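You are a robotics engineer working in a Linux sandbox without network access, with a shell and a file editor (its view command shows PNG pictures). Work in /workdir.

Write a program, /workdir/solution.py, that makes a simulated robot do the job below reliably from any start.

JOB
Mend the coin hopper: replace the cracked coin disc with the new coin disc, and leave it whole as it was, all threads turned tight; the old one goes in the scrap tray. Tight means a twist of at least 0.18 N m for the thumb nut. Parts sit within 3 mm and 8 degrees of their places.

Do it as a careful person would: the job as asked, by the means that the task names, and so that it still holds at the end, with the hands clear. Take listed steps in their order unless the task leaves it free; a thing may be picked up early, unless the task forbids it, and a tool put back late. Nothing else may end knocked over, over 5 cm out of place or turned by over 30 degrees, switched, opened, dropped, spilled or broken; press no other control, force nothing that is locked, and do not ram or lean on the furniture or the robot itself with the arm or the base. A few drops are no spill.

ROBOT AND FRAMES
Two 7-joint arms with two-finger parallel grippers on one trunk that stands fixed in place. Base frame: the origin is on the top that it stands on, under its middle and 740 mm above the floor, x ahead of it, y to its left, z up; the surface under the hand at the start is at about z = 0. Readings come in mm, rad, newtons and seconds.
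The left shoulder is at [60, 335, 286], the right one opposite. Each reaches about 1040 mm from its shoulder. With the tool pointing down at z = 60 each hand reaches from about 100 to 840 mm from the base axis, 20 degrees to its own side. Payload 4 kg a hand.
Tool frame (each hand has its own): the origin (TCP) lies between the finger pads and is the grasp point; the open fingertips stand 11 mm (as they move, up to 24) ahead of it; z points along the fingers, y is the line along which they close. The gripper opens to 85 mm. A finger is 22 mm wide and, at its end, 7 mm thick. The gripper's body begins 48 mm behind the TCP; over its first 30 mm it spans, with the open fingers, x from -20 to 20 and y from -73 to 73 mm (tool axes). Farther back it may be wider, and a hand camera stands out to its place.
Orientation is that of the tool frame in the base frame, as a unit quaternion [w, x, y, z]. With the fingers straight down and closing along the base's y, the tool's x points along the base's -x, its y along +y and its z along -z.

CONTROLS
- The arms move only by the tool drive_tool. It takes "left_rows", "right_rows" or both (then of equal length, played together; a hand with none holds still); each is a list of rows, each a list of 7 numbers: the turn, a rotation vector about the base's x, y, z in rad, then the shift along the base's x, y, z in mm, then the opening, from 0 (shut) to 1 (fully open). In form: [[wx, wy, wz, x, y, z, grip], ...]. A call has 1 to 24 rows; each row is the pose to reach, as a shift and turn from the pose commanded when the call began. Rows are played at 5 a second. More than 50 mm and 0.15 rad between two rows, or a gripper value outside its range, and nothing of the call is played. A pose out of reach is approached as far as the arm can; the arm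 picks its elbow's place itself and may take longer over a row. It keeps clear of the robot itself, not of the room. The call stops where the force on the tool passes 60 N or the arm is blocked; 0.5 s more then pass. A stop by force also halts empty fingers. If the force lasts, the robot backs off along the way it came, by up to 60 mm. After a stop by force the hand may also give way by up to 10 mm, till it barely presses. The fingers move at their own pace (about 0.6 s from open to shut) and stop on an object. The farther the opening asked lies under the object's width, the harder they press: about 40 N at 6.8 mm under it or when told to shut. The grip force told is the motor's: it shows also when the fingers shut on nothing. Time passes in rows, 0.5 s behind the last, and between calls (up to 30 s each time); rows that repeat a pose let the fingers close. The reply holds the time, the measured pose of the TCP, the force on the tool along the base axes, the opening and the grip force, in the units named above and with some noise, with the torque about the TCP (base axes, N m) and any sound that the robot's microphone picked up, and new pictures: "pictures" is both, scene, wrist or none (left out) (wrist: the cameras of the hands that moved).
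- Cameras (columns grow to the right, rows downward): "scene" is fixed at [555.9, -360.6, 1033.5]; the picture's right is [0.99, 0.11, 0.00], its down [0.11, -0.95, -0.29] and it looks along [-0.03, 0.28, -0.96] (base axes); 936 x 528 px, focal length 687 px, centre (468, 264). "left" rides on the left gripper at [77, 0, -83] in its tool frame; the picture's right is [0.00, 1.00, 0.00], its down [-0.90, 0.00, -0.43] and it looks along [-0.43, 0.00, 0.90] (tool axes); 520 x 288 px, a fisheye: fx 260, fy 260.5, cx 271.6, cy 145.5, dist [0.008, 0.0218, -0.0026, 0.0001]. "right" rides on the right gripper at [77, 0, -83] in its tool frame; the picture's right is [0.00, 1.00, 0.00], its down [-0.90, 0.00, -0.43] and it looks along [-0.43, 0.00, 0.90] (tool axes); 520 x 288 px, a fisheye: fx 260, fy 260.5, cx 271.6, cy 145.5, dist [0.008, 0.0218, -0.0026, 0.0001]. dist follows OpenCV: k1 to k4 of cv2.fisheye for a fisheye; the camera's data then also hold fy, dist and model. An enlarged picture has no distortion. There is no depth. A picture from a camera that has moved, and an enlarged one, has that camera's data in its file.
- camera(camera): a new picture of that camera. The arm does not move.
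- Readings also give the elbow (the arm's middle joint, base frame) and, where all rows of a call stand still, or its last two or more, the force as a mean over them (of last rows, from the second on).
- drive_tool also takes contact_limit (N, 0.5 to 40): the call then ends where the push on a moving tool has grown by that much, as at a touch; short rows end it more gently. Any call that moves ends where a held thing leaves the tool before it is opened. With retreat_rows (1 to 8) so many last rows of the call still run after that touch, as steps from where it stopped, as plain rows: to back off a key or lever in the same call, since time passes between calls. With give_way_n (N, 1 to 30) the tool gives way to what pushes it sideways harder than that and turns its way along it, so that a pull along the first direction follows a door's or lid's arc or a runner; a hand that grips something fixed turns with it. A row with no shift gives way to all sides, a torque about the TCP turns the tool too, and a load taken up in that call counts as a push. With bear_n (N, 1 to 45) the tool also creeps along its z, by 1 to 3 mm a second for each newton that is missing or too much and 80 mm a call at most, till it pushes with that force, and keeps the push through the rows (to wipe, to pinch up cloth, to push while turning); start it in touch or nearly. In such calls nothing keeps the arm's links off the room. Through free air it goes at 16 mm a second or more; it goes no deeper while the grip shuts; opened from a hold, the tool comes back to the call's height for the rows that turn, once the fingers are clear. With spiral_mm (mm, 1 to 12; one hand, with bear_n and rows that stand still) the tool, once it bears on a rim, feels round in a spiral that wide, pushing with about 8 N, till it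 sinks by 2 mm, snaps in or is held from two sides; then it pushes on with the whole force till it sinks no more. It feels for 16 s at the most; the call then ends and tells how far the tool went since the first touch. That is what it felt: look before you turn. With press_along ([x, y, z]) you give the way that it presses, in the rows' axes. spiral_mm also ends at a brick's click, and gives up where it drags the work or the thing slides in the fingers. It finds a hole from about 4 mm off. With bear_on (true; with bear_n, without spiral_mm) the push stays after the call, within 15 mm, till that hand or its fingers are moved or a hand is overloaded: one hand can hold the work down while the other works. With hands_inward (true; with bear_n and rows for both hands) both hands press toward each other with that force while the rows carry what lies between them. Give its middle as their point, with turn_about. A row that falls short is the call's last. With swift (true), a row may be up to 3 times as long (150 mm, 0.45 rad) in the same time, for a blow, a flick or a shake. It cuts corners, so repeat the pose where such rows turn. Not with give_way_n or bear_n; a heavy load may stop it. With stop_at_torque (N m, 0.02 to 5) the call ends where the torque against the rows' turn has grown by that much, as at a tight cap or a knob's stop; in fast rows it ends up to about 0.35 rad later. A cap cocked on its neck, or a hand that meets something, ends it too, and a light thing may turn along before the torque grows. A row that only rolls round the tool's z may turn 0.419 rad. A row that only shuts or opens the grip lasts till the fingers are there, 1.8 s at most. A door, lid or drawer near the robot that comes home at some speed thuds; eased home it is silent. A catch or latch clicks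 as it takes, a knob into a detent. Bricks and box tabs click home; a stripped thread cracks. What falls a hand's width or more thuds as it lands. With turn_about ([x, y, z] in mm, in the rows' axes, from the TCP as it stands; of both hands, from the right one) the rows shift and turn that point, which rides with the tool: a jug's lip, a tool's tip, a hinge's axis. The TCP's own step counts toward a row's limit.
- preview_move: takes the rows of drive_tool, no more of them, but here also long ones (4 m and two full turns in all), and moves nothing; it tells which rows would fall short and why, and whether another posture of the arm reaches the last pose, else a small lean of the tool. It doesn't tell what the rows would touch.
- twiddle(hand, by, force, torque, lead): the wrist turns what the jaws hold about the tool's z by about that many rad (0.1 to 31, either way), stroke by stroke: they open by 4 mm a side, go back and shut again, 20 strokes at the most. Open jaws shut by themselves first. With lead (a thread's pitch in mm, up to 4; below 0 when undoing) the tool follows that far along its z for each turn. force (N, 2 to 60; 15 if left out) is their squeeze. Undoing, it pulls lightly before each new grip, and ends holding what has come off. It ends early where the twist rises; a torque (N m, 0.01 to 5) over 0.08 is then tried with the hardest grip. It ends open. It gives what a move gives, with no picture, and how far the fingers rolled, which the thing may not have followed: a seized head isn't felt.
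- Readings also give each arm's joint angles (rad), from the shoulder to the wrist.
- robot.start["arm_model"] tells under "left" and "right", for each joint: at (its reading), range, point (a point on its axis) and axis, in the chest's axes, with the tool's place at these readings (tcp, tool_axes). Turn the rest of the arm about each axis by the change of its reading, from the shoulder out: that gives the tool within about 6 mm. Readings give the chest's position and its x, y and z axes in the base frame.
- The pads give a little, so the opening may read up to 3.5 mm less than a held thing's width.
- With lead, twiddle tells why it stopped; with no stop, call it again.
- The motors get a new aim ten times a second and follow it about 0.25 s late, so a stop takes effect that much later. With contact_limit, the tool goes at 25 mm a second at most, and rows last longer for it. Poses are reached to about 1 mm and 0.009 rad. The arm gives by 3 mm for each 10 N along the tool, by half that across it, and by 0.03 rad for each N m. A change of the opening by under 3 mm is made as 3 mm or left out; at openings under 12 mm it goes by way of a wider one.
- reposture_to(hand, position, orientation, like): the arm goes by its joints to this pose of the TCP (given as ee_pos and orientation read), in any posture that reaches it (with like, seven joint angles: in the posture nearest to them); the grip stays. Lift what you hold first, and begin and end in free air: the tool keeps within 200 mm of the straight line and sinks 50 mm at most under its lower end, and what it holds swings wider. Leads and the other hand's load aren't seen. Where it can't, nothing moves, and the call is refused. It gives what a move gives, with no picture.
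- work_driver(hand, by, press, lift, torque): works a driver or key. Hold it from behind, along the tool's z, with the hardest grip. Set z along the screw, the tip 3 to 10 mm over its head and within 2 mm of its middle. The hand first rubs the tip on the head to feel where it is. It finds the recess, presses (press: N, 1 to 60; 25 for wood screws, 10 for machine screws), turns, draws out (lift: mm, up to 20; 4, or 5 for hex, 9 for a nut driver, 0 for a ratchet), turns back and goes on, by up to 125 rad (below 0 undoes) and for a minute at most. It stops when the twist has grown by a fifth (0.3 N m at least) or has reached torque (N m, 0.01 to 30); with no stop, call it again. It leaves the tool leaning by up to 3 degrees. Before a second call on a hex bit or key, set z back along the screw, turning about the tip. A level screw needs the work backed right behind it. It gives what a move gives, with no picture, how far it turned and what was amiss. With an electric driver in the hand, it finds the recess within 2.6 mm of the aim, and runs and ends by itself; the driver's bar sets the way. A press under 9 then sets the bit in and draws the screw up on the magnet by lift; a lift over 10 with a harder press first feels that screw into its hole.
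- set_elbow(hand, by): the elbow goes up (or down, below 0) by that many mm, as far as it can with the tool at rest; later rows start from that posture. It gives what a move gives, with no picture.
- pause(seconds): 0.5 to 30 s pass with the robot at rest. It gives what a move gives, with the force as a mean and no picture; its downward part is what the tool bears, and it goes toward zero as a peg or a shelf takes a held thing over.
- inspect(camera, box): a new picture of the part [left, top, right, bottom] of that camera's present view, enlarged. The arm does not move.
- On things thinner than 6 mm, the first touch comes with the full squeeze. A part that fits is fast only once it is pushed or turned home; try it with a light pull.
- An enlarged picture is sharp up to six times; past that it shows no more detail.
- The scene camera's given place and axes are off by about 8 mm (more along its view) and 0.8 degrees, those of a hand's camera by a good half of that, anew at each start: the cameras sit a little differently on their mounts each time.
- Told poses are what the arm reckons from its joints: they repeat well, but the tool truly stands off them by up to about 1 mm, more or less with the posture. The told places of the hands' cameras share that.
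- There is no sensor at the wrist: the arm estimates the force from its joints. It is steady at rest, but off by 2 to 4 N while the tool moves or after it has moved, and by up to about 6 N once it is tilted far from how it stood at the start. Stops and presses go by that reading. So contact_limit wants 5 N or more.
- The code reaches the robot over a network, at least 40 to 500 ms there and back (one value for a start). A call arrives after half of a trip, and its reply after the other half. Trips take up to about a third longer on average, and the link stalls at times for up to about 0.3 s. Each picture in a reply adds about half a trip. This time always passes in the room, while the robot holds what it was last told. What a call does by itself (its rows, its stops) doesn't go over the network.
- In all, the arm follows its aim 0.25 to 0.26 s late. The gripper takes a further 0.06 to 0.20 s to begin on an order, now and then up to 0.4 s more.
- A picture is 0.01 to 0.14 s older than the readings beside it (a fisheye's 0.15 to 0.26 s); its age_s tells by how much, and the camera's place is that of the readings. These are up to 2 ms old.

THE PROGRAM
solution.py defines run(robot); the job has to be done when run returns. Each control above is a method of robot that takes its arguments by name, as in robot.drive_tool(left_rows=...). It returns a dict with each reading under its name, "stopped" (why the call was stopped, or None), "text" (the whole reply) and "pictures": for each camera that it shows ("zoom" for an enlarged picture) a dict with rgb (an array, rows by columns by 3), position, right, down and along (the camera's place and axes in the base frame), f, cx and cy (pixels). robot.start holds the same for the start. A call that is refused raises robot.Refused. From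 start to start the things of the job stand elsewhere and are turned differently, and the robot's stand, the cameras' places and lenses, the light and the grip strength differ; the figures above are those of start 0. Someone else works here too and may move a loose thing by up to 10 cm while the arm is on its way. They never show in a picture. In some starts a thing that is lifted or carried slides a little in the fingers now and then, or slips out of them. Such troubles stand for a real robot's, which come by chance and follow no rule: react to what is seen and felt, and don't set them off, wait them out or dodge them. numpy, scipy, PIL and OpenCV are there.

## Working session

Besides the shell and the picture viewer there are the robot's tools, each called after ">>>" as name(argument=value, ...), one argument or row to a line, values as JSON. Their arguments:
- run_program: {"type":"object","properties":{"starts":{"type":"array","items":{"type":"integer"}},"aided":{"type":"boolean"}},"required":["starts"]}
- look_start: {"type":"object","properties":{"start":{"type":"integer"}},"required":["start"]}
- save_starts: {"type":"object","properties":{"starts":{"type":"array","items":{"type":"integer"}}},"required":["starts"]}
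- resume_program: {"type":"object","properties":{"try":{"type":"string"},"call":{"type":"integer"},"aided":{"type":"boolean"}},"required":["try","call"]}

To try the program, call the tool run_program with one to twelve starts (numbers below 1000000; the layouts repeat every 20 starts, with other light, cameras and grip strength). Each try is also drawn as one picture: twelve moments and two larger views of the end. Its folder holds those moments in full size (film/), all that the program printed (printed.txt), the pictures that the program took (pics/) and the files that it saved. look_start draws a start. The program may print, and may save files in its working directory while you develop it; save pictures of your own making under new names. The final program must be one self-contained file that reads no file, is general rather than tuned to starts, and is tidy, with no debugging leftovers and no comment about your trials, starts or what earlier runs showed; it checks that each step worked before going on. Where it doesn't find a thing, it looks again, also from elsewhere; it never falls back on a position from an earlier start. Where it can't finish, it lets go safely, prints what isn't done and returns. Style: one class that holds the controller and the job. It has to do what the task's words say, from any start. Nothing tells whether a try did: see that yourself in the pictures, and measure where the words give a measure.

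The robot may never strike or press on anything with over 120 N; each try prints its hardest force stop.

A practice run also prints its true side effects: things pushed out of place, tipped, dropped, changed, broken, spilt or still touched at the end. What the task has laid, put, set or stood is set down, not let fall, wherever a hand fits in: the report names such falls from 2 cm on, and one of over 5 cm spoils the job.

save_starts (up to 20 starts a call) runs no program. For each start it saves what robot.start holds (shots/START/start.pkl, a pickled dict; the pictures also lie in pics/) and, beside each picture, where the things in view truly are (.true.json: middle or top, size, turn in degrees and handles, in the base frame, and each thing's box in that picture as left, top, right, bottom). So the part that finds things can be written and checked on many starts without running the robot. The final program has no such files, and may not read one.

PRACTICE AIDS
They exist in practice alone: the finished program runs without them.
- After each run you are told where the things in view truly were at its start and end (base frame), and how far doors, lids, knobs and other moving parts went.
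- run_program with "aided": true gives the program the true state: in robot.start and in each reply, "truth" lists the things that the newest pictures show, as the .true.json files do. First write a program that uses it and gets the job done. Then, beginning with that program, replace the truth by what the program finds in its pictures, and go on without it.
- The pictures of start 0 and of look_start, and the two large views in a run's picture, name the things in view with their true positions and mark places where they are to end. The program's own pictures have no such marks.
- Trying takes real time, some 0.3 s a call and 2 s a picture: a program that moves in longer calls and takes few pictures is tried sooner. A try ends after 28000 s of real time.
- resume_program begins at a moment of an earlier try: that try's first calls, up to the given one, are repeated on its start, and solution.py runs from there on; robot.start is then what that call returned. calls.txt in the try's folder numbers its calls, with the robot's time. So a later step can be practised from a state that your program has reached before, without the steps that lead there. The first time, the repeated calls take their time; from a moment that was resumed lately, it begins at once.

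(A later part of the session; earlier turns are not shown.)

```bash
cd /workdir && sed -n 1,520p src/50_job.py
```

```text
class HopperRepair:
    """Holds the controller, what is known of the bench, and the steps of the job."""

    def __init__(self, robot):
        self.robot = robot
        self.things = make_things()
        self.trunk = trunk_solids()
        self.cameras = {name: Record(lens=make_view(picture), correction=ORIGIN)
                        for name, picture in robot.start["pictures"].items()}
        self.arms = {name: Record(name=name, shoulder=np.array(place, float), side=-np.sign(place[1]),
                                  held=None, hold=None, opening=FULL_OPENING, calibrated=False)
                     for name, place in SHOULDER.items()}
        self.read(robot.start)
        for arm in self.arms.values():
            arm.mount, arm.aim = inv(arm.pose) @ self.cameras[arm.name].lens.told, arm.pose
        self.main = None
        self.snapped = False
        self.shunned = []

    # ------------------------------------------------------------ the job

    def run(self):
        things = self.things
        nuts = (things.first_nut, things.second_nut)
        steps = [("find the hopper", self.survey), ("calibrate the hand camera", self.prepare),
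                 ("find the new disc and the tray", self.find_spares)]
        steps += [(f"take off the {part.name}", self.take_off, part)
                  for part in (*nuts, things.bowl, things.cap, things.stirrer)]
        steps += [("lay the cracked disc in the scrap tray", self.scrap_old_disc)]
        steps += [(f"fit the {part.name}", self.put_on, part)
                  for part in (things.new, things.stirrer, things.cap, things.bowl, *nuts)]
        steps += [("clear the hands", self.withdraw)]
        for index, (title, step, *arguments) in enumerate(steps):
            try:
                self.attempt(title, step, arguments)
            except RuntimeError as trouble:
                self.let_go()
                print(f"Stopped: {trouble}. Not done:", "; ".join(s[0] for s in steps[index:]))
                return
        print("The hopper is mended.")

    def attempt(self, title, step, arguments):
        for number in range(7):
            try:
                if number:
                    self.recover()
                step(*arguments)
                print(f"Done: {title}.")
                return
            except (InterruptedError, self.robot.Refused) as trouble:
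                print(f"Trouble: {trouble}.")
        raise RuntimeError(f"too many tries to {title}")

    def survey(self):
        """Find the hopper and the leaflet, which also tells on which side the wall is."""
        hopper, leaflet = self.things.hopper, self.things.leaflet
        for roll in (None, 2.4, 0.8, -0.8, -2.4):
            for arm in self.arms.values() if roll else ():
                self.draw_in(arm, roll)
            views = {camera: self.picture(camera) for camera in ("scene", *self.arms)}
            for camera, view in views.items():
                if hopper.pose is None:
                    self.spot(hopper, camera, view, grid(600, 3) + (400, 0, 0))
            if hopper.pose is not None and self.spot_leaflet(views):
                if carry(inv(hopper.pose), leaflet.pose[:3, 3])[1] < 0:
                    hopper.pose = hopper.pose @ frame(yaw=TURN / 2)
                self.note_seats()
                return
        raise RuntimeError("the hopper or its leaflet can't be found")

    def note_seats(self):
        things = self.things
        offsets = {things.first_nut.name: STUD, things.second_nut.name: -STUD}
        for part in self.parts():
            part.seat = things.hopper.pose @ frame((offsets.get(part.name, 0), 0, SEAT[part.kind]))
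            if part is not things.new:
                part.pose, part.seated = part.seat, True

    def prepare(self):
        """Choose the arm for the hopper, and set the cameras right by what it measures there."""
        things = self.things
        if self.main is None:
            view = self.picture("scene")
            for thing in (things.new, things.tray):
                self.spot(thing, "scene", view, self.bench_places(thing))
            self.main = min(self.arms.values(), key=self.unfitness)
        before = things.hopper.pose
        self.park(self.other(self.main))
        self.calibrate(self.main, things.hopper)
        self.note_seats()
        if things.hopper.seen_by == "scene":
            slip, scene = things.hopper.pose @ inv(before), self.cameras["scene"]
            scene.correction = inv(scene.lens.told) @ slip @ scene.lens.told @ scene.correction
            for thing in (things.leaflet, things.new, things.tray):
                if thing.seen_by == "scene":
                    thing.pose = slip @ thing.pose

    def unfitness(self, arm):
        """How badly an arm is placed for the nuts, for the spares and for laying parts aside."""
        things = self.things
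        cost = sum(self.stroke_plan(arm, nut)[1] for nut in (things.first_nut, things.second_nut))
        for thing, penalty in ((things.new, 14), (things.tray, 7)):
            if thing.pose is not None:
                poses = upright_poses(arm, [thing.pose[:3, 3] + 80 * UP], np.arange(-2.4, 2.5, 0.8))
                cost += min(penalty, self.costs(arm, poses).min())
        places, solids = self.on_bench(grid(300, 30), 50), self.solids()
        handy = (distance(solids, places + 10 * UP) > 65) & (distance(solids, places + 220 * UP) > 110) \
            & (np.abs(norm((places - arm.shoulder)[:, :2], axis=1) - 490) < 190)
        return cost + 60 / (5 + handy.sum())

    def find_spares(self):
        for thing in (self.things.new, self.things.tray):
            if thing.pose is None:
                self.find(thing, self.main)

    def take_off(self, part):
        """Lay a part aside, and also any that has fallen onto something."""
        arm = self.main
        if part.seated:
            self.set_aside(self.unseat(part), arm)
        for stray in self.parts():
            if not stray.seated and not lies_flat(stray.pose) and self.take(stray, [arm], TILTS):
                self.set_aside(arm, arm)

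    def unseat(self, part):
        """Get a part off the hopper; gives the arm that then holds it."""
        if part.kind == "nut":
            self.unscrew(part)
        elif not self.take(part, [self.main]) and not self.take(part, [self.main], TILTS):
            raise RuntimeError(f"the {part.name} is out of reach")
        return self.main

    def scrap_old_disc(self):
        """Bring the cracked disc to the tray; if need be, it is first handed on or stood up."""
        old = self.things.old
        for _ in range(5):
            arms = [self.main] if old.seated else self.arms.values()
            arm = self.take(old, arms, TILTS, self.tray_places())
            if arm is not None:
                self.lay_in_tray(arm)
            elif old.seated:
                self.set_aside(self.unseat(old), self.other(self.main))
            elif not self.lies_in_tray(old) and not self.bring_near(old):
                break
            if self.lies_in_tray(old):
                return
        raise RuntimeError("the cracked disc or the scrap tray is out of reach")

    def lay_in_tray(self, arm):
        """Set the held part down in the tray, looking before and after whether that has moved."""
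        tray = self.things.tray
        for _ in range(3):
            self.bring_over(arm, self.tray_places(), 45)
            if self.measure(tray, arm.name, 30):
                break
            self.find(tray, arm)
        else:
            raise InterruptedError("the scrap tray isn't where it was seen")
        self.set_down(arm, self.bring_over(arm, self.tray_places(), 45))
        if not self.measure(tray, arm.name, 8):
            self.find(tray, arm)

    def tray_places(self):
        return [self.things.tray.pose @ frame(shift + TRAY_FLOOR * UP, yaw)
                for shift in grid(8, 8) for yaw in np.arange(18) * TURN / 18]

    def lies_in_tray(self, part):
        place = carry(inv(self.things.tray.pose), part.pose[:3, 3])
        return lies_flat(part.pose) and np.abs(place[:2]).max() < 25

    def put_on(self, part):
        seats = [part.seat @ frame(yaw=k * TURN / 4) for k in range(4 if part.kind == "disc" else 1)]
        if not part.fitted:
            self.fetch(part, [] if part.kind == "nut" else seats)
            if part.kind == "nut":
                self.start_nut(part)
            else:
                self.slide_on(part, seats)
            part.seated = part.fitted = True
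        if part.kind == "nut":
            self.tighten(part)
        self.check_seated(part)

    def fetch(self, part, seats):
        """Get a part upright into the main hand."""
        for _ in range(6):
            if self.take(part, [self.main], (0,), seats):
                return
            if not self.bring_near(part):
                break
        raise RuntimeError(f"the {part.name} is out of reach")

    def bring_near(self, part):
        """Lay a part handier, or else a neighbour that bars it; tells whether any arm could."""
        near = [each for each in self.parts() if each is part or not each.seated
                and not self.lies_in_tray(each) and distance(bulk_of(each), part.pose[:3, 3]) < 60]
        for each in sorted(near, key=lambda each: gap(each.pose, part.pose)):
            arm = self.take(each, self.arms.values(), TILTS)
            if arm is not None:
                self.set_aside(arm, self.main)
                return True
        return False

    def withdraw(self):
        self.travel(self.main, self.vantage(self.main, self.things.hopper.pose[:3, 3], 260))

    # ------------------------------------------------------------ fitting parts

    def slide_on(self, part, seats):
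        """Lower a held part over the spindle or the studs; where it hangs up, try a little aside."""
        arm = self.main
        seat = self.bring_over(arm, seats, self.entry_height(part) + 12)
        self.snapped = False
        for x, y, turn in 1.2 * np.vstack([np.zeros((2, 3)), np.eye(3), -np.eye(3)]):
            self.check_hold(arm, 0.2)
            if self.enter(arm, seat @ frame((x, y, 0), turn / part.shape.radius)):
                break
        else:
            raise InterruptedError(f"the {part.name} doesn't go down onto its seat")
        self.release(arm)
        part.seated = True
        if part.kind == "cap" and not self.snapped:
            self.snap_home(arm, part)

    def entry_height(self, part):
        """How far over its seat a part is free of what it sits on."""
        top = {"nut": STUD_TOP, "bowl": SEAT["cap"] + 19}.get(part.kind, PIN_TOP)
        return top - SEAT[part.kind]

    def enter(self, arm, seat):
        """Lower the held part onto its seat by feel, or else draw it back; tells whether it sits.

        The bowl isn't pressed to find its way in: held by its wall, it would tip.
        """
        part, goal = arm.held, seat @ inv(arm.hold)
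        ready = raised(goal, (STUD_TOP if part.kind in ("bowl", "nut") else PIN_TOP) + 3 - seat[2, 3])

        def sits():
            return (arm.pose @ arm.hold - seat)[2, 3] < (3.5 if part.kind == "cap" else 2)

        self.settle(arm, ready, 0.35)
        self.lower(arm, raised(goal, -3), 7)
        for force in (10, 16):
            if not sits() and part.kind != "bowl":
                self.play(arm, [arm.aim] * 2, bear_n=force, spiral_mm=4, press_along=[0, 0, -1])
        if not sits():
            self.slide(arm, raised(ready, 10), 6, rest=1)
        return sits()

    def snap_home(self, arm, cap):
        """Press the cap home with shut fingertips, as that can take more than a grip holds."""
        touch = arm.aim.copy()
        touch[:3, 3] = cap.seat[:3, 3] + (cap.shape.height + FINGERTIP) * UP
        self.set_jaws(arm, 0)
        self.slide(arm, raised(touch, 10), rest=1)
        self.lower(arm, raised(touch, -4), 7)
        for force in (20, 32, 45):
            if not self.snapped:
                self.play(arm, [arm.aim] * 5, bear_n=force)
        self.slide(arm, raised(touch, HOVER - 16), 15)
        self.set_jaws(arm, cap.opening)
        if not self.snapped:
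            raise InterruptedError("the cap doesn't snap home")

    def check_seated(self, part):
        arm = self.main
        if gap(arm.pose, part.seat) > 170:
            self.travel(arm, self.vantage(arm, part.seat[:3, 3], 110))
        part.pose = part.seat
        if not self.measure(part, arm.name, 3, LOOSE):
            part.lost, part.seated, part.fitted = True, False, False
            raise InterruptedError(f"the {part.name} isn't seen on its seat")
        miss = (part.pose - part.seat)[:3, 3]
        if norm(miss[:2]) > 2.2 or miss[2] > 2 or lean_of(part.pose) > 0.07:
            part.fitted = part.kind == "nut"
            raise InterruptedError(f"the {part.name} doesn't sit right")

    # ------------------------------------------------------------ the thumb nuts

    def stroke_plan(self, arm, nut):
        """How far the hand may roll either way on a nut, and the cost; rolling swings the elbow."""
        plans = []
        for half in (1.6, 1.0, 0.6):
            poses = upright_poses(arm, [nut.seat[:3, 3] + 36 * UP], np.linspace(-half, half, 13))
            swing = 0.25 + 0.55 * half
            cost = self.costs(arm, poses, nut.opening, (-swing, swing), skip=self.assembly()).max()
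            plans.append((half, cost + 3 / half))
        return min(plans, key=lambda plan: plan[1])

    def grip_on_stud(self, nut, roll):
        """The hand turns a nut at one height all along its thread, just clear of the bowl."""
        height = SEAT["nut"] + THREAD_TURNS * PITCH + nut.tips + FINGERTIP
        return upright_poses(self.main, [(*nut.pose[:2, 3], height)], [roll])[0]

    def stroke(self, arm, nut, angle, opening, sink=None):
        """Set the jaws, then roll them about the nut's axis, along the thread's lead."""
        arm.opening = opening
        axis = frame(nut.seat[:3, 3])
        rise = PITCH * angle / TURN if sink is None else -sink
        off_axis = norm((arm.aim - axis)[:2, 3])
        count = math.ceil(abs(angle) / np.clip(1.2 / (off_axis + 0.1), 0.148, 0.4))
        return self.play(arm, [axis @ frame(rise * share * UP, angle * share) @ inv(axis) @ arm.aim
                               for share in (0, *np.arange(1, count + 1) / count, 1)])

    def swing_back(self, arm, nut, roll):
        """Let go of a nut on its stud and roll the open hand round it."""
        arm.opening = nut.opening
        now = self.coordinates(arm)[3]
        rolls = np.linspace(now, roll, math.ceil(abs(roll - now) / 0.4) + 1)
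        self.play(arm, [arm.aim] + [self.grip_on_stud(nut, each) for each in (*rolls, roll)])
        self.trim(arm)

    def holds_fast(self, arm):
        """Pull lightly at what the hand grips."""
        start, aim = arm.pose, arm.aim
        self.slide(arm, raised(aim, 6), 2.5, contact_limit=9)
        fast = (arm.pose - start)[2, 3] < 2.5
        if fast:
            self.slide(arm, aim)
        return fast

    def reach_for_nut(self, nut):
        """Bring the open fingers round a nut on its stud, with the hand midway in its roll."""
        arm = self.main
        self.travel(arm, raised(self.grip_on_stud(nut, 0), HOVER), nut.opening)
        if not self.measure(nut, arm.name, 4, LOOSE):
            raise InterruptedError(f"the {nut.name} isn't seen on its stud")
        nut.seat = frame((*nut.pose[:2, 3], SEAT["nut"]))
        nut.pose = raised(nut.seat, max(0, nut.pose[2, 3] - SEAT["nut"] - 0.6))
        self.descend(arm, self.grip_on_stud(nut, 0))

    def unscrew(self, nut):
        arm = self.main
        half = self.stroke_plan(arm, nut)[0]
        self.reach_for_nut(nut)
        while True:
            self.swing_back(arm, nut, -half)
            self.stroke(arm, nut, 2 * half, 0)
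            self.check_grip(arm, nut)
            nut.pose = raised(nut.pose, PITCH * 2 * half / TURN)
            turns = (nut.pose - nut.seat)[2, 3] / PITCH
            if turns > THREAD_TURNS - 0.3 and not self.holds_fast(arm):
                break
            if turns > THREAD_TURNS + 2:
                raise InterruptedError(f"the {nut.name} doesn't come off")
        arm.held, arm.hold, nut.seated = nut, inv(grip_on(nut, 0, 0)), False
        self.slide(arm, raised(arm.aim, 14))

    def start_nut(self, nut):
        """Set a held nut on its stud and turn it till the thread has taken."""
        arm = self.main
        half = self.stroke_plan(arm, nut)[0]
        rest = nut.seat[:3, 3] + THREAD_TURNS * PITCH * UP
        tool = upright_poses(arm, [rest], [0])[0]
        self.bring_over(arm, [frame(rest, yaw_of(tool @ arm.hold))], 24)
        self.stroke(arm, nut, half, 0, 0)
        self.check_hold(arm, 0.05)
        if not self.enter(arm, frame(rest, yaw_of(arm.pose @ arm.hold))):
            raise InterruptedError(f"the {nut.name} doesn't go onto its stud")
        for _ in range(3):
            self.stroke(arm, nut, -2 * half, 0, 1 + PITCH * 2 * half / TURN)
            if self.holds_fast(arm):
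                nut.pose, arm.held = frame(rest - UP * PITCH * 2 * half / TURN), None
                return self.set_jaws(arm, nut.opening)
            self.lower(arm, raised(arm.aim, -9), 7)
            self.stroke(arm, nut, 2 * half, 0, 0)
        raise InterruptedError(f"the thread of the {nut.name} doesn't take")

    def tighten(self, nut):
        """Run a nut down with a light grip, then turn it with the hardest till that slips."""
        arm = self.main
        half = self.stroke_plan(arm, nut)[0]
        if gap(arm.pose, self.grip_on_stud(nut, 0)) > 6:
            self.reach_for_nut(nut)
        tight_rounds = 0
        for _ in range(math.ceil((THREAD_TURNS + 3) * TURN / (2 * half))):
            left = (nut.pose - nut.seat)[2, 3]
            self.swing_back(arm, nut, half)
            if left > 0.1 * PITCH:
                self.stroke(arm, nut, -2 * half, nut.width - 5)
                self.check_grip(arm, nut)
                nut.pose = raised(nut.seat, max(0, left - PITCH * 2 * half / TURN))
                continue
            self.stroke(arm, nut, -2 * half, 0, 0)
            self.check_grip(arm, nut)
            tight_rounds += self.bears_twist(arm, nut)
            if tight_rounds == 2:
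                return self.slide(arm, raised(arm.aim, HOVER), rest=1)
        raise InterruptedError(f"the {nut.name} doesn't get tight")

    def bears_twist(self, arm, nut):
        """Whether a nut resists with more than the twist asked for.

        The twist is the torque that goes as the jaws open. It swings as the fingers ride over the
        nut's ribs, so it is tried at several places.
        """
        self.swing_back(arm, nut, 0.5)
        for _ in range(9):
            self.stroke(arm, nut, -0.11, 0, 0)
            gripping = arm.torque[2]
            self.set_jaws(arm, nut.opening)
            if gripping - arm.torque[2] > 1.2 * TIGHT:
                return True
        return False

    # ------------------------------------------------------------ picking and placing

    def take(self, part, arms, tilts=(0,), places=()):
        """Pick a part up so that it can be put at one of the places; gives the arm, if any can."""
        for _ in range(6):
            arm, grip = self.choose_grip(part, arms, tilts, places)
            if arm is None:
                return None
            expected = part.pose
            part.tried.append(part.pose @ grip)
            if not arm.calibrated:
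                self.calibrate(arm, part)
            self.travel(arm, raised(part.pose @ grip, HOVER), part.opening)
            if not self.measure(part, arm.name, 3 if part.seated else 14):
                if part.seated:
                    raise InterruptedError(f"the {part.name} isn't seen on the hopper")
                self.find(part, arm, lost=True)
            elif gap(expected, part.pose) < 10 and norm(turn_between(expected, part.pose)) < 0.2:
                break
        else:
            raise InterruptedError(f"the {part.name} isn't where it was seen")
        self.descend(arm, part.pose @ grip)
        self.set_jaws(arm, 0)
        self.check_grip(arm, part)
        arm.held, arm.hold, part.tried = part, inv(arm.pose) @ part.pose, []
        if part.seated:
            self.lift_off(arm, part)
        else:
            self.slide(arm, raised(arm.aim, 25 if part.pose[2, 3] < 2 else HOVER), 20)
        return arm

    def lift_off(self, arm, part):
        """Draw a part straight up from the hopper, noting exactly where it sat."""
        things = self.things
        if part is things.cap and gap(part.pose, part.seat) < 1.5:
            for mate in (things.new, things.old, things.stirrer, things.cap):
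                mate.seat = frame((*part.pose[:2, 3], SEAT[mate.kind]), yaw_of(mate.seat))
        start = arm.aim
        self.slide(arm, raised(start, 18), 4)
        part.seated = False
        self.slide(arm, raised(start, self.entry_height(part) + 14), 14)
        self.check_hold(arm, 0.6)

    def choose_grip(self, part, arms, tilts, places):
        """The handiest arm and grip; those that are like one tried in vain count as less handy."""
        part.opening, part.width = (part.rescue if needs_rescue(part, part.pose) else part).jaws
        best = (np.inf, None, None)
        skip = self.assembly() if part.seated else [part]
        lift = max(HOVER, self.entry_height(part) + 14 if part.seated else 0)
        for arm in arms:
            for tilt in tilts:
                grips = grips_from_above(part, part.pose, tilt, askew=len(tilts) > 1)
                if not len(grips):
                    continue
                costs = self.dip_costs(arm, part.pose @ grips, part.opening, skip, lift) \
                    + 30 * abs(tilt) + 12 * (arm is not self.main) \
                    + 15 * sum(alike(part.pose @ grips, pose, 8) for pose in part.tried)
                if costs.min() >= best[0]:
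                    continue
                if len(places) > 4:
                    costs += self.place_costs(arm, part, inv(grips[0]), places).min()
                elif places:
                    costs += [self.place_costs(arm, part, inv(grip), places).min() for grip in grips]
                number = self.cheapest(arm, raised(part.pose @ grips, HOVER),
                                       np.where(costs < best[0], costs, np.inf), part.opening)
                if number is not None:
                    best = (costs[number], arm, grips[number])
        return best[1:]

    def place_costs(self, arm, part, hold, places):
        on_hopper = places[0][2, 3] > 30
        skip = [part, *self.assembly()] if on_hopper else [part]
        lift = self.entry_height(part) + 12 if on_hopper else 0
        return self.dip_costs(arm, np.array(places) @ inv(hold), part.opening, skip, max(HOVER, lift))

    def dip_costs(self, arm, poses, opening, skip, lift):
        """The cost of coming straight down to each of some poses."""
        return np.maximum(self.costs(arm, poses, opening, skip=skip),
                          self.costs(arm, raised(poses, lift), opening, skip=skip))

    def bring_over(self, arm, places, height, extra=0):
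        """Carry the held part to some height over the handiest of some places, and tell which."""
        poses = np.array(places) @ inv(arm.hold)
        costs = self.place_costs(arm, arm.held, arm.hold, places) + extra \
            + 0.5 * np.abs(coordinates_of(arm, poses)[:, 3] - self.coordinates(arm)[3])
        number = self.cheapest(arm, raised(poses, height), costs, arm.opening)
        if number is None:
            raise InterruptedError(f"the {arm.held.name} can't be put down as it is held")
        self.travel(arm, raised(poses[number], height))
        return places[number]

    def set_aside(self, arm, taker):
        """Set the held part down on a free place of the bench, in easy reach of the next taker.

        A place where the part doesn't come to rest is shunned at the next try.
        """
        part = arm.held
        solids = [*self.solids([part]), *self.shunned,
                  block(self.things.tray.pose, (-63, -63, 0), (63, 63, 35))]
        points = self.on_bench(grid(500, 24), part.shape.radius + 50)
        cramped = crowding(distance(solids, points + 10 * UP) - min(part.shape.radius, 52))
        points, cramped = points[cramped < np.inf], cramped[cramped < np.inf]
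        way, inward = points - part.seat[:3, 3], (self.things.hopper.pose - part.seat)[:3, 3]
        away = norm(way, axis=1) / 60 + 5 * (unit(way)[:, :2] @ inward[:2] > 55) \
            + (np.maximum(0, 200 - distance(solids, points + 200 * UP)) / 60) ** 2
        for worker in (arm,) if taker is arm else (arm, taker):
            radius = norm((points - worker.shoulder)[:, :2], axis=1)
            poses = upright_poses(worker, points + (part.tips + FINGERTIP) * UP, (-1.2, 0, 1.2))
            costs = self.dip_costs(worker, poses, part.opening, [part], HOVER).reshape(-1, 3).min(1)
            away += (np.maximum(0, np.abs(radius - 490) - 120) / 40) ** 2 + np.minimum(costs, 300)
        order, posture = np.argsort(away + cramped)[:60], resting(part, arm.hold)
        places = [frame(point, math.atan2(*(point - arm.shoulder)[1::-1]) + roll) @ posture
                  for point in points[order] for roll in np.arange(-2.4, 2.5, 0.6)]
```

```bash
cd /workdir && sed -n 521,1020p src/50_job.py
```

```text
        room = distance(solids, np.array([carry(place, outline(part)) for place in places])).min(1)
        extra = np.repeat(away[order], 9) + crowding(room)
        if not lies_flat(posture) and not part.rescue:
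            extra += np.min([self.place_costs(taker, part, inv(grip), places)
                             for tilt in (-TURN / 8, TURN / 8)
                             for grip in grips_from_above(part, posture, tilt)], axis=0)
        place = self.bring_over(arm, places, 25, extra)
        self.shunned.append(drum(frame(place[:3, 3]), 20, 0, 1))
        self.set_down(arm, place)
        self.shunned.clear()

    def set_down(self, arm, place):
        part = arm.held
        self.check_hold(arm, 0.6)
        goal = place @ inv(arm.hold)
        self.slide(arm, raised(goal, 9), 12, contact_limit=9)
        if not any(self.lower(arm, raised(goal, -depth), limit) and (arm.pose - goal)[2, 3] < 3
                   for depth, limit in ((4, 6), (9, 9))):
            raise InterruptedError(f"the {part.name} doesn't come to rest where it should")
        self.release(arm)
        part.pose = place
        if not self.measure(part, arm.name, 8):
            self.find(part, arm, lost=True)

    def release(self, arm):
        part, arm.held = arm.held, None
        part.pose = arm.pose @ arm.hold
        self.set_jaws(arm, part.opening)
        self.slide(arm, raised(backed(arm.aim, 28), HOVER - 28), 22, rest=2)
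        self.trim(arm)

    def descend(self, arm, goal):
        """Bring the open fingers down round a part, feeling for anything in the way."""
        self.slide(arm, backed(goal, 28), rest=1)
        self.trim(arm)
        if self.lower(arm, goal, 8) and self.lower(arm, goal, 12):
            raise InterruptedError("the fingers met something on their way down")
        self.settle(arm, goal, 1)

    def check_grip(self, arm, part):
        if not part.width - 3 < arm.width < part.width + 3:
            raise InterruptedError(f"the fingers aren't on the {part.name} as they should be")

    def check_hold(self, arm, most_lean):
        """Measure how the held part lies in the fingers."""
        part = arm.held
        view = self.zoom(arm.name, arm.pose @ arm.hold, part, 6) or self.picture(arm.name)
        tool = view.told @ inv(arm.mount)
        freedom = (2, 2, 3, 0.03, 0.03, 0.1)
        found = fit(view, part.shape, tool @ arm.hold, freedom, 2)
        if found.share < 0.6:
            pivots = [tool @ frame((0, 0, 18)) @ motion([0, 0, 0, 0, angle, 0]) @ frame((0, 0, -18))
                      @ arm.hold for angle in np.arange(-0.6, 0.61, 0.1)]
            poses = [turned for pose in pivots for turned in turned_copies(part.shape, pose, 0.2)]
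            offsets = grid(12, 1.5)[:, [0, 2, 1]] @ tool[:3, :3].T
            found = max([found] + [fit(view, part.shape, pose, freedom, 2)
                                   for pose in search(view, part.shape, poses, offsets, 1.5)],
                        key=lambda result: result.share)
        if found.share < 0.45:
            raise InterruptedError(f"the {part.name} isn't seen in the fingers")
        before, arm.hold = arm.hold, inv(tool) @ found.pose
        if lean_of(inv(before) @ arm.hold) > most_lean:
            raise InterruptedError(f"the {part.name} has slid in the fingers")

    # ------------------------------------------------------------ troubles

    def recover(self):
        """Free the hands, and find whatever has gone astray."""
        for arm in self.arms.values():
            if arm.held is None and arm.opening < 30:
                self.set_jaws(arm, np.clip(arm.width + 8, 35, FULL_OPENING))
            if arm.pose[2, 3] < 160:
                self.slide(arm, raised(arm.pose, min(60, 165 - arm.pose[2, 3])), 15)
            if arm.held is not None:
                self.set_aside(arm, self.main)
        for part in self.parts():
            if part.lost and not self.find_on_hopper(part):
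                self.find(part, self.main, lost=True)

    def find_on_hopper(self, part):
        """Look whether a part that was lost over its seat has fallen back onto it."""
        arm = self.main
        if norm((part.pose - part.seat)[:2, 3]) > 20:
            return False
        if gap(arm.pose, part.seat) > 170:
            self.travel(arm, self.vantage(arm, part.seat[:3, 3], 110))
        for height in range(0, self.entry_height(part) + 1, 12):
            pose = frame(part.seat[:3, 3] + height * UP, yaw_of(part.pose))
            found = self.sight(part, arm.name, pose, 8, LOOSE)[1]
            if found and found.share > 0.6 and norm((found.pose - part.seat)[:2, 3]) < 5:
                part.pose, part.seated, part.lost = found.pose, True, False
                return True
        return False

    def let_go(self):
        """End safely: nothing held, and the hands lifted clear."""
        for action in (self.recover, self.recover, self.withdraw) if self.main else ():
            try:
                action()
            except (InterruptedError, RuntimeError, self.robot.Refused) as trouble:
                print(f"Trouble: {trouble}.")

    # ------------------------------------------------------------ looking

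    def picture(self, camera):
        reply = self.robot.camera(camera=camera)
        return self.view_of(camera, reply["pictures"][camera])

    def view_of(self, camera, picture):
        view = make_view(picture, self.cameras[camera].correction)
        if camera in self.arms:
            arm = self.arms[camera]
            view.hidden = finger_blocks(view.told @ inv(arm.mount), arm.width)
        return view

    def zoom(self, camera, pose, thing, margin):
        """An enlarged picture of a thing at a pose, or None if that lies out of the camera's view."""
        lens = self.cameras[camera].lens
        told = self.arms[camera].pose @ self.arms[camera].mount if camera in self.arms else lens.told
        points = carry(pose, thing.shape.edges[::3, :3])
        points = (points[:, None] + margin * np.vstack([np.eye(3), -np.eye(3)])).reshape(-1, 3)
        pixels = project(lens, points, told @ self.cameras[camera].correction)
        if inside(lens, pixels).mean() < 0.4:
            return None
        size = np.array(lens.rgb.shape[1::-1])
        box = np.r_[np.maximum(pixels.min(0) - 3, 0), np.minimum(pixels.max(0) + 4, size - 1)]
        reply = self.robot.inspect(camera=camera, box=[int(value) for value in box])
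        return self.view_of(camera, reply["pictures"]["zoom"])

    def sight(self, thing, camera, pose, reach, freedom):
        """A close look for a thing within some reach of a pose: the view and the fit, if good."""
        view = self.zoom(camera, pose, thing, reach + 3)
        if view is None:
            return None, None
        for arm in self.arms.values():
            if arm.held is not None:
                view.hidden += [placed(solid, arm.pose @ arm.hold) for solid in arm.held.bulk]
        found = locate(view, thing.shape, pose, reach, freedom)
        good = found.share > (0.58 if freedom is TUMBLED else 0.45) and found.shown > 0.25
        return view, found if good else None

    def measure(self, thing, camera, reach, freedom=LYING):
        """Set a thing's pose right by a close look; tells whether it is there."""
        if not thing.seated and not lies_flat(thing.pose):
            freedom = TUMBLED
        found = self.sight(thing, camera, thing.pose, reach, freedom)[1]
        if found:
            thing.pose = found.pose
        return found is not None

    def spot(self, thing, camera, view, places):
        """Look for a thing among places in a wide picture, and make sure of it in close ones.

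        The thing keeps the surest find that doesn't lie inside something else.
        """
        things, shape, step = self.things, thing.shape, max(3, thing.shape.step)
        reach, freedom = (14, TUMBLED) if thing.lost else (9, ROUGH)
        others = self.solids([thing, things.bowl]) if thing.lost else bulk_of(things.leaflet)
        places = coloured_places(view, thing, places, [things.leaflet, things.tray, *self.parts()])
        places = in_sight(view, places, others)
        poses = turned_copies(shape, frame(yaw=0 if thing.pose is None else yaw_of(thing.pose)))
        for guess in search(view, shape, poses, places, step, 3, 40):
            close, found = self.sight(thing, camera, guess, reach, freedom)
            if not found or found.share < max(thing.sureness, 0.62 * (thing is things.hopper)):
                continue
            floor = lowest(shape, found.pose) if thing.lost and camera != "scene" else guess[2, 3]
            pose = grounded(close, shape, found.pose, floor if floor > 8 else 0)
            if distance(others, carry(pose, shape.height / 2 * UP)) > 8 - shape.radius / 3:
                thing.pose, thing.seen_by, thing.sureness = pose, camera, found.share
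                if found.share > SURE or not thing.lost:
                    return

    def spot_leaflet(self, views):
        """Look for the leaflet on either side of the hopper, and trust the best view of it."""
        leaflet, shape = self.things.leaflet, self.things.leaflet.shape
        sides = [turned_copies(shape, self.things.hopper.pose @ frame(yaw=yaw) @ frame((0, 170, 0)), 0.4)
                 for yaw in (0, TURN / 2)]
        fits = [(fit(view, shape, pose, ROUGH, 7), camera) for camera, view in views.items()
                for poses in sides for pose in search(view, shape, poses, grid(200, 5), 5)]
        best, camera = max(fits, key=lambda entry: entry[0].share ** 2 * entry[0].shown)
        if best.share > 0.55 and best.shown > 0.3:
            leaflet.pose, leaflet.seen_by = grounded(views[camera], shape, best.pose), camera
        return leaflet.pose is not None

    def bench_places(self, thing):
        """Where a thing could lie: beside all that is known or, if it is lost, on the hopper."""
        offsets = grid(750, 3)
        offsets[(np.abs(offsets[:, :2]) < BODY[:2]).all(1), 2] = BODY[2] if thing.lost else 0
        places, skip = self.on_bench(offsets, 0), [thing, self.things.bowl, *self.assembly()[1:]]
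        return places[distance(self.solids(skip), places + 12 * UP) > 6]

    def on_bench(self, offsets, margin):
        within = ((offsets[:, :2] > BENCH[0] + margin) & (offsets[:, :2] < BENCH[1] - margin)).all(1)
        return carry(self.things.hopper.pose, offsets[within])

    def find(self, thing, arm, lost=False):
        """Search the bench for a thing: from where the hand is, from the scene, then from above.

        A lost thing is easily mistaken, so an unsure find counts only after further looks.
        """
        hopper, thing.lost, thing.sureness = self.things.hopper, lost, 0
        places = self.bench_places(thing)
        posts = self.on_bench(grid(500, 220), 120)
        last = (hopper.pose if thing.pose is None else thing.pose)[:3, 3] * (1, 1, 0)
        posts = [None, last, *posts[np.argsort(norm(posts - last, axis=1))]]
        for number, post in enumerate(posts):
            if post is not None:
                pose = self.vantage(arm, post, 240)
                if pose is None:
                    continue
                self.travel(arm, pose, 0 if arm.held else FULL_OPENING)
            for camera in (arm.name, "scene") if number < 4 else (arm.name,):
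                self.spot(thing, camera, self.picture(camera), places)
                if thing.sureness > lost * SURE * 0.9 ** number:
                    thing.lost = False
                    return
        raise RuntimeError(f"the {thing.name} can't be found")

    def vantage(self, arm, point, height, rolls=np.arange(-2.4, 2.5, 0.8), aside=0):
        """A pose from which the hand camera has a good view of a point, if there is one."""
        points = [point + offset + UP * height * share
                  for offset in grid(200, 40) for share in (1, 0.8, 1.25)]
        poses = upright_poses(arm, points, rolls)
        seen = np.array([carry(inv(pose), point) for pose in poses])
        ahead, across = ((seen[:, :2] - (77, 0)) / (seen[:, 2:] + 83)).T
        costs = ((ahead + 0.3) / 0.22) ** 2 + ((across - aside) / 0.2) ** 2 \
            + 8 * np.abs(seen[:, 2] / height - 1) + self.costs(arm, poses, FULL_OPENING)
        costs[(ahead > -0.08) | (ahead < -0.95) | (np.abs(across) > 0.85)] = np.inf
        number = self.cheapest(arm, poses, costs, FULL_OPENING)
        return None if number is None else poses[number]

    def calibrate(self, arm, thing):
        """Find how the hand camera truly sits, from views of one thing with the hand rolled round."""
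        camera, sightings = self.cameras[arm.name], []
        way = -1 if self.coordinates(arm)[3] < 0 else 1
        views = ((2.2, 1.0, 0.15), (0.75, 0.65, -0.15), (-0.75, 1.0, -0.15), (-2.2, 0.65, 0.15))
        for roll, share, aside in views:
            pose = self.vantage(arm, thing.pose[:3, 3] + UP * thing.shape.height * 0.7, 170 * share,
                                way * roll + np.array([0, -0.35, 0.35]), aside)
            if pose is None:
                continue
            self.travel(arm, pose, FULL_OPENING)
            view, found = self.sight(thing, arm.name, thing.pose, 16 if sightings else 50, LOOSE)
            if found:
                sightings.append((view.told, inv(view.pose) @ found.pose))
                camera.correction, thing.pose, misfit = solve_hand_eye(sightings, thing.pose, thing.shape)
        if len(sightings) < 2 or misfit > 6:
            raise InterruptedError(f"the views of the {thing.name} are too few or don't agree")
        arm.calibrated = True

    # ------------------------------------------------------------ keeping clear

    def parts(self):
        return [thing for thing in vars(self.things).values() if thing.width]

    def assembly(self):
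        return [self.things.hopper] + [part for part in self.parts() if part.seated]

    def other(self, arm):
        return self.arms["left" if arm.name == "right" else "right"]

    def solids(self, skip=()):
        """All that stands on the bench, but for what is skipped or held."""
        skip = [thing.name for thing in (*skip, *(arm.held for arm in self.arms.values())) if thing]
        solids = self.trunk + [solid for thing in vars(self.things).values()
                               if thing.name not in skip for solid in bulk_of(thing)]
        if self.things.leaflet.pose is not None:
            wall = BENCH[1, 1]
            solids.append(block(self.things.hopper.pose, (-1500, wall, 0), (1500, wall + 500, 1000)))
        return solids

    def arm_solids(self, arm):
        wrist = carry(arm.pose, (0, 0, -HAND))
        return [rod(arm.shoulder, arm.elbow, 52), rod(arm.elbow, wrist, 52)] \
            + [block(arm.pose, ball[:3], ball[:3], ball[3]) for ball in hand_balls(arm.width)]

    def clearance(self, arm, poses, solids, opening, swings=(-0.5, 0.5), load=()):
        """The room round each ball of arm, hand and load; fingers and load need less of it."""
        middles, radii = body_balls(arm, poses, opening, swings, load)
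        room = distance(solids, middles) - radii
        return np.where(radii > 20, np.minimum(room, middles[..., 2] - radii + 10), 1.6 * room)

    def costs(self, arm, poses, opening=36, swings=(-0.5, 0.5), skip=()):
        """How awkward poses are: cramped, near the end of the reach or far rolled."""
        reach = reach_left(arm, poses)
        costs = np.full(len(poses), np.inf)
        if (reach > 0).any():
            poses = poses[reach > 0]
            room = self.clearance(arm, poses, self.solids(skip), opening, swings).min(1)
            rolls = coordinates_of(arm, poses)[:, 3]
            costs[reach > 0] = np.where(room > 2, (np.maximum(0, 45 - room) / 9) ** 2, np.inf) \
                + (np.maximum(0, 45 - reach[reach > 0]) / 18) ** 2 + (rolls / 2) ** 2
        return costs

    def cheapest(self, arm, poses, costs, opening):
        """The number of the cheapest pose, if any; a tight way adds to it and to those like it."""
        tolls, tried = np.zeros(len(poses)), {}
        for _ in range(12):
            number = np.argmin(costs + tolls)
            if number in tried or not np.isfinite(costs[number] + tolls[number]):
                break
            route = self.route(arm, poses[number], opening)
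            toll = (max(0, route.lack - 4) / 4) ** 2 if route else np.inf
            tolls[alike(poses, poses[number], 65)] = toll
            tried[number] = costs[number] + tolls[number]
        return min((number for number in tried if np.isfinite(tried[number])), key=tried.get,
                   default=None)

    def park(self, arm, busy=()):
        """Lift an arm out of the way of the other's work on the hopper and at other poses."""
        things = self.things
        places = [thing.pose[:3, 3] * (1, 1, 0) + 150 * UP
                  for thing in (things.first_nut, things.second_nut, things.new, things.tray)
                  if thing.pose is not None]
        self.unwind(arm)
        self.go_aloft(arm, [*upright_poses(self.other(arm), places, [0]), *busy])

    def go_aloft(self, arm, busy):
        """Lift a hand to a place near by that is clear of the other arm at some poses."""
        other = self.other(arm)
        work = body_balls(other, np.array(busy), 60, (-0.9, 0.9))[0].reshape(-1, 3)
        roll = np.clip(self.coordinates(arm)[3], -2.6, 2.6)
        poses = poses_at(arm, np.array([(bearing, FOREARM + 80, PARKED, roll, 0, 0)
                                        for bearing in np.arange(-1.5, 1.55, 0.1)]))
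        middles = body_balls(arm, poses, arm.opening, (0,))[0]
        apart = norm(middles[:, :, None] - work, axis=-1).min((1, 2))
        costs = self.costs(arm, poses, arm.opening, (-0.15, 0.15)) \
            + (np.maximum(0, 300 - apart) / 40) ** 2 \
            + norm(poses[:, :3, 3] - arm.pose[:3, 3], axis=1) / 200
        self.raise_elbow(arm, 25)
        for pose in poses[costs.argsort()][:np.isfinite(costs).sum()]:
            route = self.route(arm, pose, arm.opening, self.arm_solids(other))
            if route:
                self.take_route(arm, route, arm.opening)
                return self.raise_elbow(arm, 25)
        raise InterruptedError(f"the {arm.name} arm can't make way")

    def unwind(self, arm):
        """Turn the joints of a shoulder back if they have gone round."""
        if arm.joints[1] > 0 and abs(arm.joints[2]) < 2.2:
            return
        self.go_aloft(arm, [self.other(arm).pose])
        bearing, _, _, roll = self.coordinates(arm)[:4] * arm.side
        self.read(self.robot.reposture_to(
            hand=arm.name, position=arm.pose[:3, 3].tolist(),
            orientation=np.roll(Rotation.from_matrix(arm.pose[:3, :3]).as_quat(), 1).tolist(),
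            like=[float(bearing), 0.25, 0, 1.3, 0, 1.6, float(roll)]))
        arm.aim = arm.pose

    def draw_in(self, arm, roll):
        """Lift a hand and draw it in towards its shoulder, which is safe on an unknown bench."""
        now = self.coordinates(arm)
        high = np.array([now[0], min(now[1], 540), PARKED, *now[3:]])
        self.follow(arm, leg_poses(arm, now, high))
        self.follow(arm, leg_poses(arm, high, np.array([now[0], 320, PARKED, roll, 0, 0])), rest=2)

    # ------------------------------------------------------------ moving

    def coordinates(self, arm):
        """The hand's present coordinates; the last joint tells how far round it has rolled."""
        now = coordinates_of(arm, arm.pose[None])[0]
        joint = arm.joints[6] * arm.side
        now[3] = joint + wrap(now[3] - joint)
        return now

    def travel(self, arm, goal, opening=None):
        """Go to a pose through free air, once the other arm is out of the way."""
        if goal is None:
            raise InterruptedError("there is no place for the hand")
        self.unwind(arm)
        other, opening = self.other(arm), arm.opening if opening is None else opening
        room = self.clearance(arm, np.array([goal, raised(goal, 100)]), self.arm_solids(other), 60)
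        if other.pose[2, 3] < PARKED - 50 or room.min() < 50:
            self.park(other, [goal])
        route = self.route(arm, goal, opening, self.arm_solids(other))
        barred = None if route else self.route(arm, goal, opening)
        if barred:
            self.park(other, [goal, *np.vstack(barred.legs)[::3]])
            route = self.route(arm, goal, opening, self.arm_solids(other))
        if not route:
            raise InterruptedError("there is no clear way for the arm")
        self.take_route(arm, route, opening)

    def take_route(self, arm, route, opening):
        """Follow a route; the jaws open only on its last leg."""
        arm.opening = min(opening, arm.opening)
        for leg in route.legs[:-1]:
            self.follow(arm, leg, route.most_roll)
        arm.opening = opening
        self.follow(arm, route.legs[-1], route.most_roll, rest=2)

    def route(self, arm, goal, opening, obstacles=()):
        """The lowest way with room enough, or else the one that lacks the least, if there is any."""
        solids, opening = [*self.solids(), *obstacles], max(arm.width, opening)
        load = carry(arm.hold, outline(arm.held)) if arm.held else ()

        def room(poses, swing):
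            return np.c_[self.clearance(arm, poses, solids, opening, (-swing, swing), load),
                         20 * reach_left(arm, poses) + 30].min(0)

        ends = np.array([arm.pose, goal])
        needed, wanted = np.minimum(2, room(ends, 0.1) - 5), np.minimum(25, room(ends, 0.5) - 2)
        best = None
        for corners in ways(self.coordinates(arm), coordinates_of(arm, goal[None])[0]):
            legs = [leg_poses(arm, *pair) for pair in zip(corners, corners[1:])
                    if np.abs(np.subtract(*pair) * (400, 1, 1, 100, 100, 100)).max() > 0.3]
            poses = np.vstack([[arm.pose], *legs, [goal]])
            poses = np.vstack([poses, (poses[1:] + poses[:-1]) / 2])
            lack = (wanted - room(poses, 0.5)).max()
            if (not best or lack < best.lack - 3) and (room(poses, 0.1) > needed).all():
                roomy = (room(poses, 1.1) > wanted).all()
                best = Record(legs=legs or [[goal]], most_roll=1.4 if roomy else 0.55, lack=lack)
                if lack < 0:
                    break
        return best

    def follow(self, arm, poses, most_roll=0.55, rest=0):
        """Pass through poses, raising the elbow again wherever rolling the hand has swung it."""
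        batch = []
        for number, pose in enumerate(poses, 1):
            batch.append(pose)
            rolled = wrap(coordinates_of(arm, pose[None])[0, 3] - self.coordinates(arm)[3])
            if number == len(poses) or len(batch) == 20 or abs(rolled) > most_roll:
                self.play(arm, batch + [pose] * rest * (number == len(poses)))
                self.raise_elbow(arm)
                self.trim(arm)
                batch = []

    def raise_elbow(self, arm, slack=60):
        """Bring the elbow back to the top of its circle, where it has swung aside."""
        for _ in range(3):
            (angle, radius), before = elbow_swing(arm), arm.elbow
            if abs(angle) * radius > slack:
                self.read(self.robot.set_elbow(hand=arm.name, by=300))
            if norm(arm.elbow - before) < 5:
                return

    def slide(self, arm, goal, step=42, rest=0, **options):
        """Go straight to a pose."""
        count = math.ceil(max(gap(arm.aim, goal) / step, norm(turn_between(arm.aim, goal)) / 0.13))
        count = min(max(count, 1), 24 - rest)
        poses = between(arm.aim, goal, np.arange(1, count + 1) / count)
        return self.play(arm, poses + [goal] * rest, **options)

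    def lower(self, arm, goal, limit):
        """Go down to a pose by feel; tells whether something has held the hand up."""
        stopped = self.slide(arm, goal, 4, contact_limit=limit)["stopped"]
        if not stopped and (arm.pose - goal)[2, 3] < 1.8:
            return False
        self.ease(arm)
        return True

    def ease(self, arm):
        """Take the push off a hand that is held up."""
        if (arm.pose - arm.aim)[2, 3] > 1:
            self.play(arm, [raised(arm.aim, (arm.pose - arm.aim)[2, 3] - 0.3)])

    def settle(self, arm, goal, tolerance):
        """Go to a pose close by, and correct what the arm falls short."""
        for _ in range(4):
            if gap(arm.pose, goal) > tolerance or norm(turn_between(arm.pose, goal)) > 0.015:
                self.slide(arm, goal, 12, rest=1)
                self.trim(arm)

    def trim(self, arm):
        """In free air, count a part of what the hand is off its aim as lasting."""
        arm.aim = between(arm.aim, arm.pose, [0.4])[0]

    def set_jaws(self, arm, opening):
        arm.opening = opening
        self.play(arm, [arm.aim])

    def play(self, arm, poses, **options):
        """Pass through poses, and notice a lost part or a stop that wasn't asked for."""
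        rows = [[*turn_between(arm.aim, pose), *(pose - arm.aim)[:3, 3], arm.opening / FULL_OPENING]
                for pose in poses]
        reply = self.read(self.robot.drive_tool(**{f"{arm.name}_rows": np.array(rows).tolist()},
                                                **options))
        self.snapped |= "snap" in str(reply.get("heard"))
        short = "out of reach" in reply["text"]
        arm.aim = arm.pose if reply["stopped"] or short or "bear_n" in options else poses[-1]
        part = arm.held
        if part is not None and arm.width < max(2, part.width - 8):
            arm.held, part.pose, part.seated, part.lost = None, arm.pose @ arm.hold, False, True
            raise InterruptedError(f"the {part.name} slipped out of the fingers")
        if short or reply["stopped"] and not options:
            raise InterruptedError(reply["stopped"] or f"the {arm.name} arm falls short")
        return reply

    def read(self, reply):
        for name, arm in self.arms.items():
            w, x, y, z = reply[f"{name}_orientation"]
            arm.pose = motion([*reply[f"{name}_ee_pos"], *Rotation.from_quat([x, y, z, w]).as_rotvec()])
            arm.width, arm.torque = reply[f"{name}_grip_width"], reply[f"{name}_torque"]
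            arm.joints, arm.elbow = reply[f"{name}_joint angles"], np.array(reply[f"{name}_elbow"])
        return reply


def run(robot):
    HopperRepair(robot).run()
```

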